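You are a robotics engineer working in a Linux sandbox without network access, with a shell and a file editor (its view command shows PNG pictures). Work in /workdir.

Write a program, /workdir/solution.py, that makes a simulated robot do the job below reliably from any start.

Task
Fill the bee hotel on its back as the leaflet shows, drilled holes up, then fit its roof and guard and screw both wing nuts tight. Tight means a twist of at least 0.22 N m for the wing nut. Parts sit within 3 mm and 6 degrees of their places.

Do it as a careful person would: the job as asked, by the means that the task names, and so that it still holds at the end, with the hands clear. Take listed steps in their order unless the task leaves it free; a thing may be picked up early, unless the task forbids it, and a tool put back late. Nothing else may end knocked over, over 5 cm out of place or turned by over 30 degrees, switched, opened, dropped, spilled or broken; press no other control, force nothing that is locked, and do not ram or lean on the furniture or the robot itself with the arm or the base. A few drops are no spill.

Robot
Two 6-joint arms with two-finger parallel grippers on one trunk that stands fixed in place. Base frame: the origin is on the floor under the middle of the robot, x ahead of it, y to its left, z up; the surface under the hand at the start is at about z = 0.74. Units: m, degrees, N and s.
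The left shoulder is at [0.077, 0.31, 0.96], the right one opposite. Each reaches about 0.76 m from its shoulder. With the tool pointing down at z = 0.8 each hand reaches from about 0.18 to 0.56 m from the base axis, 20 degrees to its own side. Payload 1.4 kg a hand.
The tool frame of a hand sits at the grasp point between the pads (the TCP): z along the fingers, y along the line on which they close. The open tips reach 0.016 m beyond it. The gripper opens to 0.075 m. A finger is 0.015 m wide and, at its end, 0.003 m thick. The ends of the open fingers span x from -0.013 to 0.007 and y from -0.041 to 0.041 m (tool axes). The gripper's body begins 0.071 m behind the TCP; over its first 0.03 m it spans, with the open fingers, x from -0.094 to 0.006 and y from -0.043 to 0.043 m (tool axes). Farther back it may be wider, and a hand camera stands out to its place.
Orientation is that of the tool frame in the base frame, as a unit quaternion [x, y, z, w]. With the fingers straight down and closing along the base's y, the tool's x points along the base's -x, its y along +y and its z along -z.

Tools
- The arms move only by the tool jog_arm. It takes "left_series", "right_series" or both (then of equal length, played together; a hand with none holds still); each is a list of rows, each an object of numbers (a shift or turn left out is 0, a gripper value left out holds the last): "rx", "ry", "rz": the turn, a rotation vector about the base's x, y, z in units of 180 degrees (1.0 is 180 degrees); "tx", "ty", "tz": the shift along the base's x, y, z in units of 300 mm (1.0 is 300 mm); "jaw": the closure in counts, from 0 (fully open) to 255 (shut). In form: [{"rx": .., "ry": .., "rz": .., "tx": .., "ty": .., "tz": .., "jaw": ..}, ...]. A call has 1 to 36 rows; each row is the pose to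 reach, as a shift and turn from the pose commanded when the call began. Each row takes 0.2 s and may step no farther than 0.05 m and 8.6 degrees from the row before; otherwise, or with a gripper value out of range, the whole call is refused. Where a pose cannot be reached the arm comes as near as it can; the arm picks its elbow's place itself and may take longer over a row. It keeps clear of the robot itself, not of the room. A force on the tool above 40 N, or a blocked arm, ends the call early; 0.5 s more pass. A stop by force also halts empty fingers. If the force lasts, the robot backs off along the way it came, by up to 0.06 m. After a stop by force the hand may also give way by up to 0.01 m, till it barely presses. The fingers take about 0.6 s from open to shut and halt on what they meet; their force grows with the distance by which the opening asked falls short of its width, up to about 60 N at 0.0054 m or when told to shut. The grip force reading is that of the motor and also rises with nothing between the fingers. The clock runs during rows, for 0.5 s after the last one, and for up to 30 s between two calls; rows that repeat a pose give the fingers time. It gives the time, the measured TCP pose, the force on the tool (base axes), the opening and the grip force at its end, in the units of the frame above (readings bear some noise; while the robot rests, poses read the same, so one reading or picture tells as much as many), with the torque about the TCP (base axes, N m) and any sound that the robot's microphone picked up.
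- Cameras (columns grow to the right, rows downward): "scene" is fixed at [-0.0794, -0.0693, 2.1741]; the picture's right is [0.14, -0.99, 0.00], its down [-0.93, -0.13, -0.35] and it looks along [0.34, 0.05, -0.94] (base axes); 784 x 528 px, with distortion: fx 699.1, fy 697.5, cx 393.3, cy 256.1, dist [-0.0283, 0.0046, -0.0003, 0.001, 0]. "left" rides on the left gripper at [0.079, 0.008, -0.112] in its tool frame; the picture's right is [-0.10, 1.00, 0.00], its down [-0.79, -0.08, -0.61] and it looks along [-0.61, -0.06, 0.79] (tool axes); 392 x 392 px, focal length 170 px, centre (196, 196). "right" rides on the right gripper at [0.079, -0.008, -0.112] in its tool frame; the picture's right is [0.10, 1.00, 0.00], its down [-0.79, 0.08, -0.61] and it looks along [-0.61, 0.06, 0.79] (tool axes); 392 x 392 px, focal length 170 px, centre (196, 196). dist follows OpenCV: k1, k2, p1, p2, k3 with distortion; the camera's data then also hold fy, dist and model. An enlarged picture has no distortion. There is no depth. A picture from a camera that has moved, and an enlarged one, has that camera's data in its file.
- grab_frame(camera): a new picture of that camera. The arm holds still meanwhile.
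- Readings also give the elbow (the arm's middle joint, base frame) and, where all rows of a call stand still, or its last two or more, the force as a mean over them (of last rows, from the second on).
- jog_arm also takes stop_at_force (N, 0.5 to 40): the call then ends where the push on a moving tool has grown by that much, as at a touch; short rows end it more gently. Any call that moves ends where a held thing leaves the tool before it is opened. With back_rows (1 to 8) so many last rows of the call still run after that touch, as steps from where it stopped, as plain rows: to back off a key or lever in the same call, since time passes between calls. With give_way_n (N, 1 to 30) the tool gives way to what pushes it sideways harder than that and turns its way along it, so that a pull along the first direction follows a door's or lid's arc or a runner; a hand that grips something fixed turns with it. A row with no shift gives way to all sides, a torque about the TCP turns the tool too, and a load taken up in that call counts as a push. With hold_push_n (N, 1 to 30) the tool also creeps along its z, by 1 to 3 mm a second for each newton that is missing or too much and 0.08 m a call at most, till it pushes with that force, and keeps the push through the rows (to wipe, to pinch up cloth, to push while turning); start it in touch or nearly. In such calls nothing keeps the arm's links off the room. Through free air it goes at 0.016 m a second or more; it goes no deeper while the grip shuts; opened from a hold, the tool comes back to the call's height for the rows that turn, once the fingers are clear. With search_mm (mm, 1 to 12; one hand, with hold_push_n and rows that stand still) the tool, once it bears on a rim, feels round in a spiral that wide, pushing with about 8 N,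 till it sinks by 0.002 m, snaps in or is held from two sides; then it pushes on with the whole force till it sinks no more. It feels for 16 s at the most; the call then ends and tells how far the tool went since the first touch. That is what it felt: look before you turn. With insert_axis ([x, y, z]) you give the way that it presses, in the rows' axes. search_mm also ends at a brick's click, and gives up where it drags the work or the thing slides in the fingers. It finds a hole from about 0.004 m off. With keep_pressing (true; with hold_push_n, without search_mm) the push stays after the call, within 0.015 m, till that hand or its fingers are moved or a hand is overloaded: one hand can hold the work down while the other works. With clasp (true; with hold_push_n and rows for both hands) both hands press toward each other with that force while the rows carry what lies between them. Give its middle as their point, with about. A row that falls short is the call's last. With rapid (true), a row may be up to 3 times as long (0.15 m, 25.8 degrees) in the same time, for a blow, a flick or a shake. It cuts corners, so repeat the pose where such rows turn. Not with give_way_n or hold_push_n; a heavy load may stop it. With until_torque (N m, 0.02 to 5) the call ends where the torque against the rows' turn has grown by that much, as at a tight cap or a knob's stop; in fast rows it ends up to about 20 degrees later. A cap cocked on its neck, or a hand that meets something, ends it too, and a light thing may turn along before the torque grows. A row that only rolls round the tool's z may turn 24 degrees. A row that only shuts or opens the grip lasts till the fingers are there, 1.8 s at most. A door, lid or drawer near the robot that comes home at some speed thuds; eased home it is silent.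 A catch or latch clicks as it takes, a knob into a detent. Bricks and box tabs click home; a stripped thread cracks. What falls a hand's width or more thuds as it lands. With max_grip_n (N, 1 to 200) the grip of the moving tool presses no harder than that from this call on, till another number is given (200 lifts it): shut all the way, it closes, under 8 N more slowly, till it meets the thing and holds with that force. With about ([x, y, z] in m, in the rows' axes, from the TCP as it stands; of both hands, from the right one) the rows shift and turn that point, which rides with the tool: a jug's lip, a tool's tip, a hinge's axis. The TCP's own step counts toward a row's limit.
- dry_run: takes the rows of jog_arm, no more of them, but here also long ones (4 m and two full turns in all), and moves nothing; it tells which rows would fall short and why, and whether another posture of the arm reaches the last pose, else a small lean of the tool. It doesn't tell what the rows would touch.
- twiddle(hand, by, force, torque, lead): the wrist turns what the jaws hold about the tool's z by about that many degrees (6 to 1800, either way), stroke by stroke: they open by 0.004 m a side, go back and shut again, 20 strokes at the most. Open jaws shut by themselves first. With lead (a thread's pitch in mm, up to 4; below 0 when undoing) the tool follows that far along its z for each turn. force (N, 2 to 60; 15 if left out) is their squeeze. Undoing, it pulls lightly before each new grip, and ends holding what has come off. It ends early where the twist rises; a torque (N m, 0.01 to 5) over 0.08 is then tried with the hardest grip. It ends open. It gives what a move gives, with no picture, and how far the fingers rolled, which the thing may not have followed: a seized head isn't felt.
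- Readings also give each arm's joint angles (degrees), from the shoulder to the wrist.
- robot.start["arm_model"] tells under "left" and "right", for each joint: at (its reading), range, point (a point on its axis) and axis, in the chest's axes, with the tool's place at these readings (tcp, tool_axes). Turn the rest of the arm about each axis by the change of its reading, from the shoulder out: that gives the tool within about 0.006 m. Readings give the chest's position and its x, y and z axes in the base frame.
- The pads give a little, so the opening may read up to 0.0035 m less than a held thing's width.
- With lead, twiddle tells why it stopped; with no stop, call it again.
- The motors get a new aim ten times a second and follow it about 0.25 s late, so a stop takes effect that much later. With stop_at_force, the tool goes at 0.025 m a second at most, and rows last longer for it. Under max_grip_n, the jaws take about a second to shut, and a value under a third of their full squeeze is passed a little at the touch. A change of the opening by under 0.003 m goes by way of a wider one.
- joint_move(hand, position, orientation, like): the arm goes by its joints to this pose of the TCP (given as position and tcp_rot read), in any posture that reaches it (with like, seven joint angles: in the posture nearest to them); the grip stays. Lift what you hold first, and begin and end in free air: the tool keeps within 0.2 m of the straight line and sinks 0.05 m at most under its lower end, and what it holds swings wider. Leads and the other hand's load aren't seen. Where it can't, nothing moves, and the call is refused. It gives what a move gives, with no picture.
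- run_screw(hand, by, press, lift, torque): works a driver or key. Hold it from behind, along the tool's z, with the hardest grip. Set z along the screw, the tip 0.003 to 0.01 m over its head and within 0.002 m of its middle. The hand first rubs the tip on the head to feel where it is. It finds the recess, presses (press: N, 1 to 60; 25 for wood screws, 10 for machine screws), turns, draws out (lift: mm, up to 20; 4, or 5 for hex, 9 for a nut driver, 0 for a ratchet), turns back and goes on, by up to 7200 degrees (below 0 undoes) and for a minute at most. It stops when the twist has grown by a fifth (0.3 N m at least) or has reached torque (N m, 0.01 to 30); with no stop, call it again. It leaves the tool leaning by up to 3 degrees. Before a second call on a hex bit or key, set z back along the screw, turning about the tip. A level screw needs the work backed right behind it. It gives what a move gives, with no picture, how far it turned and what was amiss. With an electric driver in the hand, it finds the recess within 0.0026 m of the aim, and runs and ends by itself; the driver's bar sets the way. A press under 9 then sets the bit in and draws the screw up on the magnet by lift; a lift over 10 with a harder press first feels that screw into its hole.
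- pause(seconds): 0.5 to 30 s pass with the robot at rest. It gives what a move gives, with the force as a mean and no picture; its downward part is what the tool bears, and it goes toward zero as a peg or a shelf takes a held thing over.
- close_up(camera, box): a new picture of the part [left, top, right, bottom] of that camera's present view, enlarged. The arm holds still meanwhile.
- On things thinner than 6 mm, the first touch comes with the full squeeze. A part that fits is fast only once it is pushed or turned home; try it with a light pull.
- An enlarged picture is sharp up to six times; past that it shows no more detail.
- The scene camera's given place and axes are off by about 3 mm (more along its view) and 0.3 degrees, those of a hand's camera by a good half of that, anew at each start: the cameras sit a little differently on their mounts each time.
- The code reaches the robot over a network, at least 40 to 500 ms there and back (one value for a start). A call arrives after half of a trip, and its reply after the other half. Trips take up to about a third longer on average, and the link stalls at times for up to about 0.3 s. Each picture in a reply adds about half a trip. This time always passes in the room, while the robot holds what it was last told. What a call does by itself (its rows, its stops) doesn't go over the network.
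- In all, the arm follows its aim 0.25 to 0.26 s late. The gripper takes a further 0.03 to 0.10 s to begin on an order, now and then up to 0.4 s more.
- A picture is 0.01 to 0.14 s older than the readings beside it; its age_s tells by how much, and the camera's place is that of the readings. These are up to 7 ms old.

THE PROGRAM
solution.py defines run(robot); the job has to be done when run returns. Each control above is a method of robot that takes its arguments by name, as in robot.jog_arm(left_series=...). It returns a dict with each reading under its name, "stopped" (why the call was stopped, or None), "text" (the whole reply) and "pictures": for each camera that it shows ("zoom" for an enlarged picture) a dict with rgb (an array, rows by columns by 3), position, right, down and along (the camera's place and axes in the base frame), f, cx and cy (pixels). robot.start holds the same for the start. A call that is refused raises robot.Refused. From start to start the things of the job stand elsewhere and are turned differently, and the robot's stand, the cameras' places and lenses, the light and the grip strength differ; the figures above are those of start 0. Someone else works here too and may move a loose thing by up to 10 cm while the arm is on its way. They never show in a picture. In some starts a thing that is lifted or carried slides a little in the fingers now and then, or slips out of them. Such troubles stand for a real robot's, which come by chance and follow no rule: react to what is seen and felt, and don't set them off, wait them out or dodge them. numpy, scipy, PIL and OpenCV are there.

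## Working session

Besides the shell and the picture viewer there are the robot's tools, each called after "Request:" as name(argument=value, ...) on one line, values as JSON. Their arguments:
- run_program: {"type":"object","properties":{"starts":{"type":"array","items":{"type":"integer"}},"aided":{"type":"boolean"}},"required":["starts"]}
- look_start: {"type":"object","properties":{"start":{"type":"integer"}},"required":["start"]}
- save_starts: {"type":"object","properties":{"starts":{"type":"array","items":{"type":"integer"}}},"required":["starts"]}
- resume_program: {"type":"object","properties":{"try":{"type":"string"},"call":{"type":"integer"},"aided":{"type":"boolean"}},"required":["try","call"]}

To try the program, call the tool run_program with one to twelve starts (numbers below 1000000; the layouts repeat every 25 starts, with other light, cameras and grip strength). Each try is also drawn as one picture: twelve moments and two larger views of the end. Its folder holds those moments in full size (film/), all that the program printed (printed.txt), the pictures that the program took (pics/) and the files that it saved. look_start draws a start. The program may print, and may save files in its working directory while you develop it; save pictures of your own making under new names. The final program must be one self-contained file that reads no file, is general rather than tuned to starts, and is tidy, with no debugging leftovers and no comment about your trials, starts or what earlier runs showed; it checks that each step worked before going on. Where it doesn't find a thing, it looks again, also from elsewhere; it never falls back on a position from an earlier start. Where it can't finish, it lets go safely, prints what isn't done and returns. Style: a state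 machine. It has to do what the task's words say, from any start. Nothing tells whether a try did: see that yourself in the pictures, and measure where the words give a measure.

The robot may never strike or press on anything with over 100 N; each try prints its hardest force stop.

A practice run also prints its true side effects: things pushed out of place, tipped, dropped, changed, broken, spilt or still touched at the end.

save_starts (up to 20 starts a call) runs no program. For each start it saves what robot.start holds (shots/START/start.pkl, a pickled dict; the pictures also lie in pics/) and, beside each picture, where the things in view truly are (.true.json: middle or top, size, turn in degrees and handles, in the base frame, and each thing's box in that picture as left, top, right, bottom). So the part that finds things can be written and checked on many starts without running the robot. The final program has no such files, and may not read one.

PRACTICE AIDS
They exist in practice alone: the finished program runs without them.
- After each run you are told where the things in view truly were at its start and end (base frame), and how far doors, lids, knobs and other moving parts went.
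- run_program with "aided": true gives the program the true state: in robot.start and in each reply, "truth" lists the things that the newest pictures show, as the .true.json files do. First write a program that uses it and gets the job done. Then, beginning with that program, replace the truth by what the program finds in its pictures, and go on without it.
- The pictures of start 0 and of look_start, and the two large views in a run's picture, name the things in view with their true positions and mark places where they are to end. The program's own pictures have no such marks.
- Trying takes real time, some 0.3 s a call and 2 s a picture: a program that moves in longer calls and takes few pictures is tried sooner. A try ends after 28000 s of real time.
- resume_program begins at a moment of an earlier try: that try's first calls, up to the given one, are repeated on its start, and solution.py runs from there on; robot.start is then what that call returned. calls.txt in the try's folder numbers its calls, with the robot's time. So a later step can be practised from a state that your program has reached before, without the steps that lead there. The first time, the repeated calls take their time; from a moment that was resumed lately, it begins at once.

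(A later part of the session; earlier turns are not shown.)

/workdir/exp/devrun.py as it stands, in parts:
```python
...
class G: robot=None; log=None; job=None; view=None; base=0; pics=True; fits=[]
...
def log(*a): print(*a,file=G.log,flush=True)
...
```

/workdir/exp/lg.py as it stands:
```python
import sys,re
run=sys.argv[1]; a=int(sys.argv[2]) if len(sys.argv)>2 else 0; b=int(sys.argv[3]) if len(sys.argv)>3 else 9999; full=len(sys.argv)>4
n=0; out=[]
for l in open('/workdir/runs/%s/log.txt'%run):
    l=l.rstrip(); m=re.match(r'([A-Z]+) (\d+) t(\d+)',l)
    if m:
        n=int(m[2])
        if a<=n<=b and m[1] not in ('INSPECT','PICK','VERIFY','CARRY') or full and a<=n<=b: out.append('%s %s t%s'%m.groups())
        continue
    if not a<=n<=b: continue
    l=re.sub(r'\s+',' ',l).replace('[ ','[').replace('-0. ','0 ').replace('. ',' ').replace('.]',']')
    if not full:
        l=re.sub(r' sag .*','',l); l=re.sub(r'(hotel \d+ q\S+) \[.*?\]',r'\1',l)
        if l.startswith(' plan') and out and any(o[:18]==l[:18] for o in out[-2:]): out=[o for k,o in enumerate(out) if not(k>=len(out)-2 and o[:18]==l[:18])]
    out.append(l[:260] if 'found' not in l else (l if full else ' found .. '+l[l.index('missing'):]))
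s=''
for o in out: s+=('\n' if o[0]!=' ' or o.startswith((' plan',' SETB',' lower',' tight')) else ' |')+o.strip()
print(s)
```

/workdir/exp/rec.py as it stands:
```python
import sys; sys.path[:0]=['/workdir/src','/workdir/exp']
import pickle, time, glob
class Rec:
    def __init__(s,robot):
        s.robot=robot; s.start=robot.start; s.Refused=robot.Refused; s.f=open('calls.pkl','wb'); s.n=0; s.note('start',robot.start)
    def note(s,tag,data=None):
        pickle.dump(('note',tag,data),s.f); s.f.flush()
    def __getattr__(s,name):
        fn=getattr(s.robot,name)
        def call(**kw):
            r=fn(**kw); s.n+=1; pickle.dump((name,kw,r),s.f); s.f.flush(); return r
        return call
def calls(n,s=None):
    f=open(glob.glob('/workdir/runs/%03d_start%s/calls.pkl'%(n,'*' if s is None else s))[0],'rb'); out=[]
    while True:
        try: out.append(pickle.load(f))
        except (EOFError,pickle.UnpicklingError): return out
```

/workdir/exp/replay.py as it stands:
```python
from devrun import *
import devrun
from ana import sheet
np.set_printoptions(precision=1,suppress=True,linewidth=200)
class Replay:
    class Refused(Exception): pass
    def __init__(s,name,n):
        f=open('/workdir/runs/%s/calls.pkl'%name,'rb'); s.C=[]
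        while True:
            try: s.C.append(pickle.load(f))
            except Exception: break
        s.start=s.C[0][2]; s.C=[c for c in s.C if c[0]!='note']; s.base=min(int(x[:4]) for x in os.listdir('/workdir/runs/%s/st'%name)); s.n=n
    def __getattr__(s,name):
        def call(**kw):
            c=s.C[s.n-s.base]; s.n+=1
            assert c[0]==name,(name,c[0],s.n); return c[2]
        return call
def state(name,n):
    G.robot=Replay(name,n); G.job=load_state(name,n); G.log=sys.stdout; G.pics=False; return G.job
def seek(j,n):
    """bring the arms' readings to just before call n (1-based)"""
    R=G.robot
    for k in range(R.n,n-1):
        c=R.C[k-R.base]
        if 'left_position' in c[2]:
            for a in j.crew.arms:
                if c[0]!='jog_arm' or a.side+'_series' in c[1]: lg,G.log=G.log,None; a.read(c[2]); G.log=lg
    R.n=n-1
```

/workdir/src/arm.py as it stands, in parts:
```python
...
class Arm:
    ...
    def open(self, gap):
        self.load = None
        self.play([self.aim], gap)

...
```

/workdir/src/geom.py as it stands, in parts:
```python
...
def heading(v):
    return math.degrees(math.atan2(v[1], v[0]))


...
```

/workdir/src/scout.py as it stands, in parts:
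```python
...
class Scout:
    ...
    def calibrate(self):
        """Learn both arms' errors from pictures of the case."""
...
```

```bash
cd /workdir; python exp/lg.py 027_start36 100| sed -E 's/\|(glance|hotel|again) [0-9]+ q(0.[7-9]|1.0)[0-9]( [23])?( \[[^]]*\])?//g; s/ load q0.[7-9][0-9] \[[^]]*\]//g'; python -c "
from PIL import Image
im=Image.open('/workdir/runs/027_start56/film.png'); print(im.size)"; ls runs/027_start56/film
```

```text
CHOOSE 112 t154 
plan r case (0.389 -0.063 0.788) yaw -171 tilt 0 r0.41 lean 0 skew 0 gap 38 -> spot (0.39 -0.03) yaw 90 tilt 0 lean 0 cost 8.0 0.2s  |grasp 126 [-1 -1.2 0.1 -0.4 0 -0.1] gap 15.9 of 15.9 |load q0.87 [-0.1 2.1 0.1 -0.4 0.1 -0.1]
CHOOSE 134 t237 
plan l long divider (0.604 0.293 0.776) yaw 90 tilt 1 r0.54 lean 17 skew 14 gap 30 -> place lean 10 cost 5.2 0.0s  |grasp 146 [-1.6 -1.2 -3.1 0.1 0.4 0 ] gap 7.5 of 7.8  foot [2 0.5 111 ]  load q0.69 [-0.6 -1.8 0.5 -0.1 0.2 -0.2] foot [-1 -0.7 90.7]  foot [0 -0.9 92.1]
lower 160 goal -0 ok (0.8 -0.0 73) (0.9 -0.2 53) (1.0 0.1 31) (1.1 0.2 9) (1.2 0.3 -2)  |part 166 q0.84 [0 0 -0.5 -0.3 0 0.2]
CHOOSE 166 t334 
plan l short divider (0.547 0.296 0.776) yaw 90 tilt 1 r0.49 lean 1 skew 0 gap 30 -> place lean 0 cost 1.2 0.0s  |grasp 176 [0.3 1.4 2.8 0.1 0 0.3] gap 6.9 of 7.8  foot [3.2 0.7 91.8]  foot [0.2 0.3 70.2]  foot [0.4 -0.2 71.4]
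lower 189 goal 0 ok (0.2 0.3 53) (0.3 0.1 30) (0.1 0.1 9) (0.3 -0.1 1)  |part 195 q0.95 [-0.1 0.3 2.9 0 -0.2 0.3]
CHOOSE 195 t387 
plan l bamboo cane (0.329 0.276 0.776) yaw 0 tilt 0 r0.27 lean 15 skew 0 gap 40 -> place lean 15 cost 2.7 0.3s  |grasp 205 [-0.5 0.2 0.4 -0.1 0.2 0.2] gap 17.1 of 18.0  foot [-3.8 2.6 89.1]  foot [-1 0.1 72.4]
lower 215 goal 16 ok (0.3 0.7 52) (0.2 0.7 29) (-0.1 -0.2 19) (-0.3 -0.4 12)  |part 221 q0.89 [0.1 -0.6 -0.3 0.1 -0.3 0 ]
CHOOSE 221 t436 
plan l bamboo cane (0.420 0.161 0.776) yaw -0 tilt 0 r0.39 lean 15 skew 0 gap 40 -> place lean 15 cost 3.5 0.3s |glance 228 q0.69 [0.8 -0.2 -2.1 0.3 0.1 0 ] |grasp 231 [-1.1 1.2 0 0 0.4 0 ] gap 16.7 of 18.0  foot [-3 0.7 90.9]  foot [-0.2 0.2 70.3]
lower 241 goal 19 ok (-0.1 0.7 52) (-0.8 -0.5 32) (-0.4 -0.0 17) (-0.7 -0.5 14)  |part 247 q0.87 [0.4 0.2 -0.6 -0.2 -0.4 0 ]
CHOOSE 247 t485 
plan l nesting tube (0.432 0.379 0.776) yaw 1 tilt 1 r0.38 lean 1 skew 0 gap 46 -> place lean 0 cost 1.5 0.4s  |grasp 257 [-1.1 2.5 -0.4 -0.3 0.2 0.3] gap 22.4 of 24.0  foot [-0.3 1 90.1]  foot [0.4 -0.1 70.2]
lower 267 goal 19 ok (0.8 0.3 53) (-0.0 -0.8 32) (0.3 -0.6 19) (-0.1 -1.0 16)  |part 273 q0.75 [0.3 -0.2 -1.6 -0.1 0.3 0 ]
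CHOOSE 273 t535 
plan l nesting tube (0.297 0.210 0.769) yaw -0 tilt 0 r0.25 lean 0 skew 0 gap 46 -> place lean 0 cost 1.6 0.4s  |grasp 283 [0.3 1.1 -0.5 0.1 0.2 0.1] gap 21.4 of 24.0  foot [-1.4 -0.2 90.7]  foot [-0.3 -0.7 71.1]
lower 293 goal 16 ok (1.0 0.4 54) (0.9 0.2 31) (0.5 -0.4 19) (0.6 -0.2 13)  |part 299 q0.78 [0.2 0 -1.1 -0.3 -0.5 0 ]
CHOOSE 299 t582 
plan l nesting tube (0.361 0.449 0.768) yaw -1 tilt 1 r0.34 lean 1 skew 0 gap 46 -> place lean 0 cost 1.6 0.3s  |grasp 309 [-0.1 0.4 1.5 -0.2 0 0 ] gap 21.7 of 24.0  foot [0.3 0.4 91.3]  foot [-1.2 -0.5 71.1]
lower 319 goal 19 ok (0.3 1.4 51) (-0.6 0.2 30) (-0.6 0.1 21) (-0.5 0.3 17)  |part 325 q0.79 [0.6 0.2 -1.5 -0.1 -0.1 0 ]
CHOOSE 325 t632 
plan r nesting tube (0.522 -0.005 0.768) yaw -0 tilt 0 r0.55 lean 20 skew 0 gap 46 -> place lean 20 cost 3.8 0.7s  |grasp 337 [-1.1 2.9 0.6 -0.2 -0.1 0.2] gap 22.6 of 24.0  SLID foot [-0.8 2.7 92.7]  foot [0.4 -0.2 71 ]
lower 347 goal 16 ok (0.0 0.1 53) (-0.3 0.4 30) (0.6 -1.2 20) (0.6 -1.5 13)  |part 353 q0.74 [0 0.6 -0.2 0 -0.4 0 ]
CHOOSE 353 t690 
plan l drilled block (0.490 0.405 0.771) yaw 1 tilt 15 r0.44 lean 5 skew 0 gap 51 -> spot (0.36 0.47) yaw -60 tilt 0 lean 10 cost 9.4 0.3s |glance 361 q0.69 [2.1 0.4 1.8 -0.3 -0.1 0.8] |grasp 364 [-0.3 -1.1 1.5 0 0.1 -0.3] gap 28.4 of 28.8 
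CHOOSE 371 t731 
plan l drilled block (0.333 0.517 0.769) yaw -30 tilt 2 r0.35 lean 2 skew 0 gap 51 -> spot (0.36 0.47) yaw -60 tilt 0 lean 0 cost 9.0 0.3s  |grasp 381 [-0.6 0.5 1.3 0 0 0.2] gap 28.5 of 28.8 |load q0.84 [-0.1 -1.8 -0.5 0.4 0.2 0 ]
CHOOSE 388 t766 
plan l drilled block (0.332 0.515 0.769) yaw -45 tilt 2 r0.35 lean 2 skew 0 gap 51 -> spot (0.36 0.47) yaw -60 tilt 0 lean 0 cost 9.0 0.3s  |grasp 398 [1.1 -0.5 1.4 0.2 0.1 -0.1] gap 28.4 of 28.8 |load q0.88 [-0.4 -1.7 -0.8 0.1 0 -0.3]
CHOOSE 405 t798 
plan l drilled block (0.331 0.514 0.770) yaw -45 tilt 2 r0.35 lean 2 skew 0 gap 51 -> spot (0.36 0.47) yaw -60 tilt 0 lean 0 cost 9.0 0.3s  |grasp 415 [0.6 -0.8 0.1 0.1 0.3 -0.2] gap 28.3 of 28.8 |load q0.90 [-0.6 -1.7 -0.9 0.2 0 -0.2]
CHOOSE 422 t832 
plan l drilled block (0.330 0.515 0.770) yaw -44 tilt 2 r0.35 lean 2 skew 0 gap 51 -> spot (0.36 0.47) yaw -60 tilt 0 lean 0 cost 9.0 0.3s  |grasp 432 [0.4 -0.3 1.5 0.2 -0.1 -0.1] gap 28.5 of 28.8 |load q0.87 [-0.8 -2 -0.2 0.5 -0.1 -0.5]
CHOOSE 439 t864 
plan l drilled block (0.331 0.514 0.770) yaw -44 tilt 2 r0.35 lean 2 skew 0 gap 51 -> spot (0.36 0.47) yaw -60 tilt 0 lean 0 cost 9.0 0.2s  |grasp 449 [-0.9 -0.3 0.6 0 0.4 -0.1] gap 28.3 of 28.8 |load q0.90 [-0.6 -1.8 -0.7 0.3 0 -0.3]
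CHOOSE 456 t896 
plan l drilled block (0.330 0.515 0.770) yaw -45 tilt 2 r0.35 lean 2 skew 0 gap 51 -> spot (0.36 0.47) yaw -60 tilt 0 lean 0 cost 9.0 0.2s  |grasp 466 [-0.2 -0.3 0.2 0.1 0 0 ] gap 28.3 of 28.8 |load q0.85 [-0.3 -1.6 -0.3 0.1 0 -0.1]
CHOOSE 473 t929 |SKIP drilled block 
plan l drilled block (0.330 0.516 0.770) yaw -44 tilt 2 r0.35 lean 2 skew 0 gap 51 -> spot (0.36 0.47) yaw -60 tilt 0 lean 0 cost 9.0 0.3s  |grasp 483 [0.5 0.4 0 0 0.1 0 ] gap 28.8 of 28.8 |load q0.89 [-0.6 -1.7 -0.2 0.3 0 -0.4]
CHOOSE 490 t962 
plan l drilled block (0.331 0.515 0.769) yaw -45 tilt 2 r0.35 lean 2 skew 0 gap 51 -> spot (0.36 0.47) yaw -60 tilt 0 lean 0 cost 9.0 0.2s  |grasp 500 [-0.8 -0.5 0.5 -0.1 0.2 -0.2] gap 28.5 of 28.8 |load q0.89 [-0.6 -1.9 -0.6 0.5 0.1 -0.2]
CHOOSE 507 t994 
plan l drilled block (0.330 0.514 0.770) yaw -45 tilt 2 r0.34 lean 2 skew 0 gap 51 -> spot (0.36 0.47) yaw -60 tilt 0 lean 0 cost 9.0 0.2s
END 511 t1001
(1280, 1000)
00_0s.png
01_40s.png
02_70s.png
03_119s.png
04_172s.png
05_274s.png
06_343s.png
07_476s.png
08_659s.png
09_861s.png
10_966s.png
11_1079s.png
```

View /workdir/runs/027_start59/film.png

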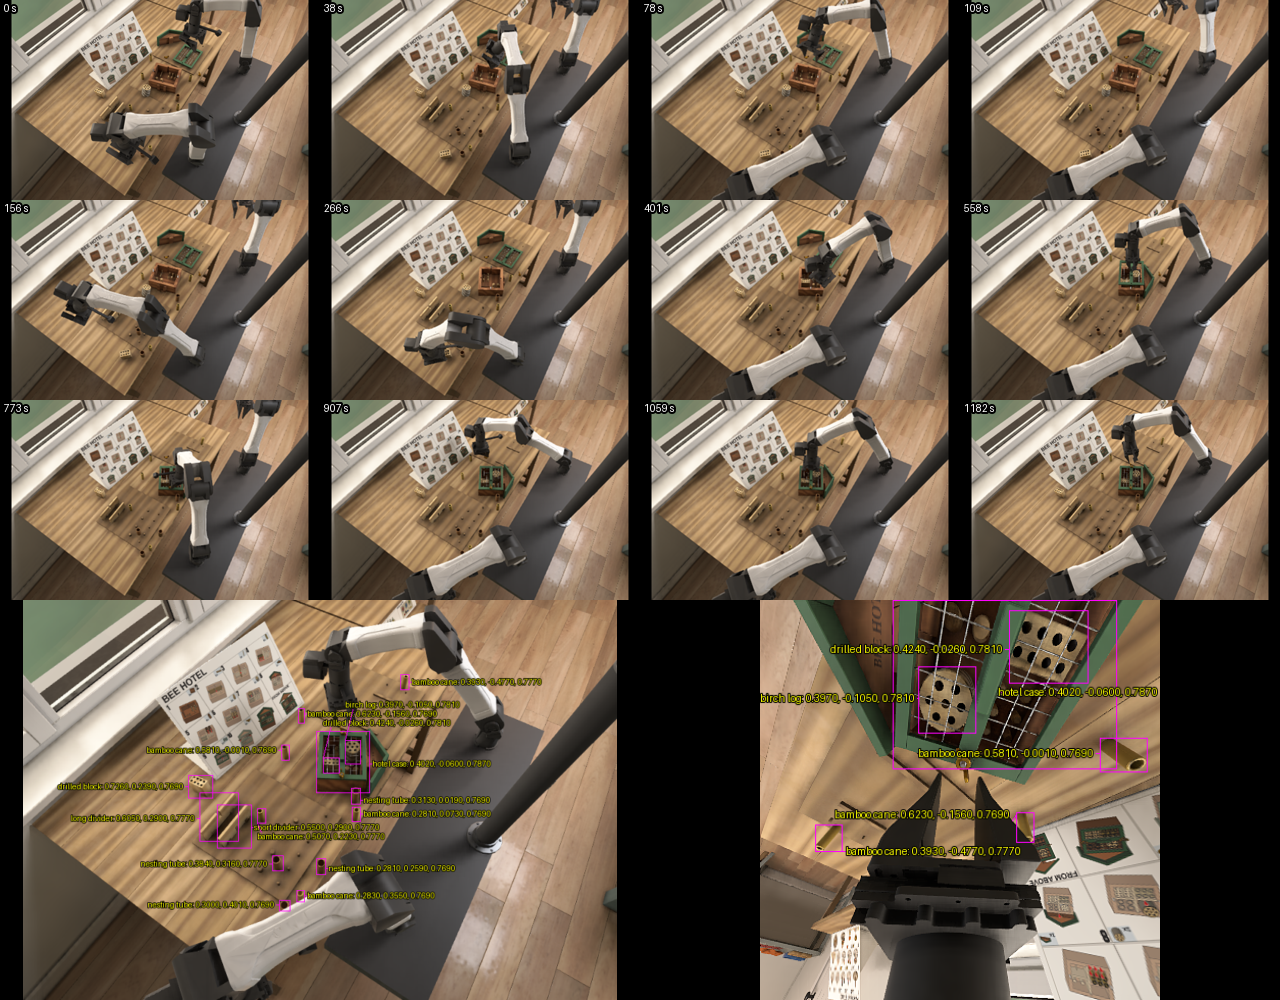

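```bash
cd /workdir
cat > exp/t28.py <<'E'
from replay import *
j=state('027_start4',0)
o=S.case_in
def ci(v,e=()):
    f=o(v,e); print('case_in',G.robot.n,'q%.2f'%f.quality,f.T[:3,3]*1000,heading(f.T[:,0])); return f
S.case_in=ci
try: j.calibrate()
except Exception: traceback.print_exc()
for a in j.crew.arms: print(a.side,a.q,a.offsets,a.shift*1000)
for k in range(14,22):
    c=G.robot.C[k]; print(k,c[0],c[2].get('stopped'),c[2].get('left_joint angles'),c[2].get('right_joint angles'))
E
python exp/t28.py; sed -n 14,24p runs/027_start4/calls.txt | cut -c1-250
```

```text
case_in 4 q0.89 [386.2  53.  738.6] -27.511102950885476
case_in 6 q0.88 [379.9  45.5 732. ] -27.88412277754323
case_in 8 q0.95 [400.8  31.7 737.3] -29.140148949466468
case_in 10 q0.90 [398.9  26.9 741.6] -29.28501245679603
case_in 12 q0.92 [398.7  25.8 740.4] -29.51504738434553
case_in 14 q0.93 [397.6  25.7 741.1] -29.681997391735436
case_in 16 q0.92 [397.6  27.3 740.3] -29.85818016324525
left [ 47.   28.9  79.   64.7 116.5  64.9] [-0.   0.1  0.1 -5.5 -0.1 -2.5] [-22.8  -1.8   4.1]
right [-58.7  16.8  79.5  83.5  90.1   1.3] [0. 0. 0. 0. 0. 0.] [0. 0. 0.]
14 jog_arm None [46.9, 28.9, 0.0, 79.1, 64.7, 116.5, 64.9] [-58.8, 16.7, 0.0, 79.6, 83.6, 90.1, 1.3]
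15 close_up None None None
16 jog_arm None [46.9, 28.9, 0.0, 79.1, 64.7, 116.5, 64.9] [-58.8, 16.7, 0.0, 79.6, 83.6, 90.1, 1.3]
17 jog_arm None [47.0, 28.9, 0.0, 79.1, 64.8, 116.5, 64.9] [-58.8, 16.7, 0.0, 79.6, 83.6, 90.1, 1.3]
18 jog_arm None [47.0, 28.9, 0.0, 79.1, 64.8, 116.5, 64.9] [-58.8, 16.7, 0.0, 79.6, 83.6, 90.1, 1.3]
19 jog_arm None [47.0, 28.9, 0.0, 79.1, 64.8, 116.5, 64.9] [-58.8, 16.7, 0.0, 79.6, 83.6, 90.1, 1.3]
20 jog_arm None [47.0, 28.9, 0.0, 79.1, 64.8, 116.5, 64.9] [-58.8, 16.7, 0.0, 79.6, 83.6, 90.1, 1.3]
21 jog_arm None [47.0, 28.9, 0.0, 79.1, 64.8, 116.5, 64.9] [-58.8, 16.7, 0.0, 79.6, 83.6, 90.1, 1.3]
14 33.4 s close_up
15 39.1 s jog_arm
16 39.2 s close_up
17 41.0 s jog_arm
18 41.8 s jog_arm
19 42.9 s jog_arm
20 43.7 s jog_arm
21 44.7 s jog_arm
22 45.6 s jog_arm
23 46.6 s jog_arm
24 47.5 s jog_armTraceback (most recent call last):
  File "/workdir/exp/t28.py", line 7, in <module>
    try: j.calibrate()
         ~~~~~~~~~~~^^
  File "/workdir/src/job.py", line 84, in calibrate
    self.scout.calibrate()
    ~~~~~~~~~~~~~~~~~~~~^^
  File "/workdir/src/scout.py", line 118, in calibrate
    found = [sighting for arm in self.crew.arms for sighting in self.sightings(arm)]
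                                                                ~~~~~~~~~~~~~~^^^^^
  File "/workdir/src/scout.py", line 98, in sightings
    self.crew.go(arm, arm.station(*station), STILL)
    ~~~~~~~~~~~~^^^^^^^^^^^^^^^^^^^^^^^^^^^^^^^^^^^
  File "/workdir/src/scout.py", line 27, in go
    self.park()
    ~~~~~~~~~^^
  File "/workdir/src/scout.py", line 33, in park
    self.go(self.active, self.active.station(*PARK))
    ~~~~~~~^^^^^^^^^^^^^^^^^^^^^^^^^^^^^^^^^^^^^^^^^
  File "/workdir/src/scout.py", line 29, in go
    arm.travel(self.world.route(arm, q, gap), rest, gap)
               ~~~~~~~~~~~~~~~~^^^^^^^^^^^^^
  File "/workdir/src/world.py", line 130, in route
    raise Setback("the goal is out of reach")
arm.Setback: the goal is out of reach
```

```bash
cd /workdir; sed -n 300,375p runs/027_start59/calls.txt | cut -c1-130 | awk 'NR<14 || NR>58'; cat > exp/t29.py <<'E'
from replay import *
R=Replay('027_start59',0)
for k in list(range(357,374))+list(range(465,483)):
    c=R.C[k]; r=c[2]; s='left' if k<400 else 'right'
    if 'clock' in r: print(k+1,r['clock'],r[s+'_wrist_torque'],r[s+'_ft_force'],r[s+'_finger_gap'],r[s+'_joint angles'][-1])
E
python exp/t29.py
```

```text
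300 652.3 s jog_arm
301 653.5 s jog_arm
302 657.6 s jog_arm
303 658.8 s jog_arm
304 662.0 s jog_arm
305 668.9 s jog_arm
306 670.3 s jog_arm
307 673.0 s jog_arm
308 674.3 s jog_arm
309 677.5 s jog_arm
310 685.7 s jog_arm
311 686.9 s jog_arm
312 689.6 s jog_arm
358 844.7 s jog_arm
359 848.0 s jog_arm
360 853.1 s jog_arm
361 854.5 s jog_arm
362 856.5 s jog_arm
363 859.0 s jog_arm
364 861.9 s jog_arm
365 864.2 s jog_arm
366 866.4 s jog_arm
367 868.7 s jog_arm
368 870.7 s jog_arm
369 872.8 s jog_arm
370 874.8 s jog_arm
371 877.1 s jog_arm
372 879.1 s jog_arm
373 880.3 s jog_arm
374 882.3 s jog_arm
375 887.0 s jog_arm
358 844.7 [-0.02, 0.04, 0.0] [1.2, -0.9, 0.6] 0.0452 82.5
359 848.0 [-0.06, -0.03, 0.04] [-0.6, -1.1, -0.1] 0.0136 82.4
360 853.1 [0.03, 0.07, -0.02] [-0.6, 0.0, -0.1] 0.0136 6.6
361 854.5 [-0.07, 0.04, -0.07] [0.9, 0.8, 0.6] 0.0131 6.6
362 856.5 [-0.18, -0.07, -0.01] [1.0, 0.9, 8.4] 0.0131 6.6
363 859.0 [-0.17, -0.05, 0.18] [-1.3, 0.7, 14.8] 0.0131 0.8
364 861.9 [-0.17, -0.13, 0.25] [-2.0, -0.2, 15.0] 0.0131 -4.5
365 864.2 [-0.3, -0.06, 0.3] [-1.5, 1.7, 14.2] 0.0131 -9.4
366 866.4 [-0.27, -0.2, 0.34] [-1.5, 0.6, 16.0] 0.0131 -14.0
367 868.7 [-0.23, -0.17, 0.41] [-2.8, 0.3, 14.4] 0.0131 -18.3
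368 870.7 [-0.24, -0.32, 0.43] [-3.3, 1.2, 13.0] 0.0131 -22.3
369 872.8 [-0.35, -0.17, 0.46] [-2.6, 0.8, 17.4] 0.0132 -26.1
370 874.8 [-0.1, -0.21, 0.56] [-2.1, -0.8, 15.0] 0.0132 -29.6
371 877.1 [-0.22, 0.01, 0.13] [1.6, 0.2, 9.8] 0.0132 -29.3
372 879.1 [-0.31, -0.17, 0.1] [1.1, -0.5, -0.1] 0.0132 -29.2
373 880.3 [0.01, 0.05, -0.01] [-0.3, 1.0, -0.4] 0.0304 -29.1
374 882.3 [-0.02, 0.02, 0.0] [-0.3, -0.6, 0.3] 0.0304 -28.7
466 1141.3 [0.0, 0.04, 0.01] [0.7, 0.6, 0.1] 0.0455 -84.7
467 1144.6 [0.1, -0.09, -0.06] [-3.6, -2.6, 0.7] 0.0135 -85.1
468 1151.5 [-0.09, -0.03, -0.07] [0.0, 0.1, -0.1] 0.0135 30.4
469 1152.6 [-0.29, -0.02, -0.05] [4.2, 3.0, 0.1] 0.0131 30.4
470 1154.6 [-0.02, 0.06, -0.02] [3.2, 0.9, 6.8] 0.0131 30.5
471 1157.1 [-0.01, -0.23, 0.24] [-0.7, 0.2, 15.2] 0.0131 35.9
472 1159.3 [0.09, -0.21, 0.25] [0.3, -1.1, 15.2] 0.0131 41.0
473 1161.6 [0.02, -0.33, 0.34] [-1.6, -1.6, 13.8] 0.0131 45.9
474 1163.8 [-0.11, -0.23, 0.37] [-1.6, -0.9, 14.1] 0.0132 50.6
475 1165.8 [0.09, -0.16, 0.44] [0.6, -0.1, 14.7] 0.0132 55.1
476 1167.9 [0.12, -0.18, 0.48] [-1.3, -1.0, 12.0] 0.0132 59.2
477 1169.9 [0.08, -0.16, 0.55] [-3.0, -1.4, 13.8] 0.0134 62.8
478 1172.0 [0.04, -0.09, 0.61] [0.9, -1.0, 14.3] 0.0134 66.6
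479 1174.0 [0.04, -0.08, 0.6] [-0.4, -1.2, 14.5] 0.0135 69.8
480 1176.2 [0.03, -0.11, 0.16] [-0.8, 0.4, 6.1] 0.0135 69.5
481 1178.3 [0.14, -0.03, 0.11] [-0.1, 0.0, -0.2] 0.0134 69.4
482 1179.3 [0.02, -0.03, -0.02] [-0.3, -0.6, -0.6] 0.0301 69.3
483 1182.0 [0.02, -0.03, -0.04] [-0.3, 0.2, -0.8] 0.0301 69.3
```

```bash
cd /workdir; wc -l src/*.py exp/devrun.py exp/srch.py exp/replay.py exp/lg.py; cat solution.py; df -h /workdir | tail -1; free -m
```

```text
   239 src/arm.py
    56 src/calib.py
    77 src/cam.py
   196 src/find.py
   115 src/fit.py
   140 src/geom.py
   193 src/handle.py
   201 src/job.py
    62 src/kin.py
   120 src/kinds.py
    79 src/plan.py
   245 src/planner.py
   244 src/scout.py
   131 src/shape.py
   186 src/things.py
   158 src/world.py
   148 exp/devrun.py
    80 exp/srch.py
    28 exp/replay.py
    18 exp/lg.py
  2716 total
import sys; sys.path[:0]=['/workdir/exp']
from srch import *
def run(robot):
    start=int(os.getcwd().split('start')[-1]); skipper(2)
    if start in (7,26,10):
        Handler.insert=lambda s,arm,rel:experiment(s,arm,rel,950); keep=range(19)
    elif start in (0,52,78,4,36): keep=[0,1,2,5,8,9,10,11,12,13,14]
    else: keep=[12,14,15,16,17,18]
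    @wrap_(Job,'survey')
    def _(o,s):
        r=o(s)
        if len(s.places)==19: s.places=[PLACES[k] for k in keep]
        return r
    main(robot,stop=lambda j:clock()>1000)
/dev/vda        252G  5.1G   77G   7% /
               total        used        free      shared  buff/cache   available
Mem:            3984         340        3417          13         455        3644
Swap:              0           0           0
```

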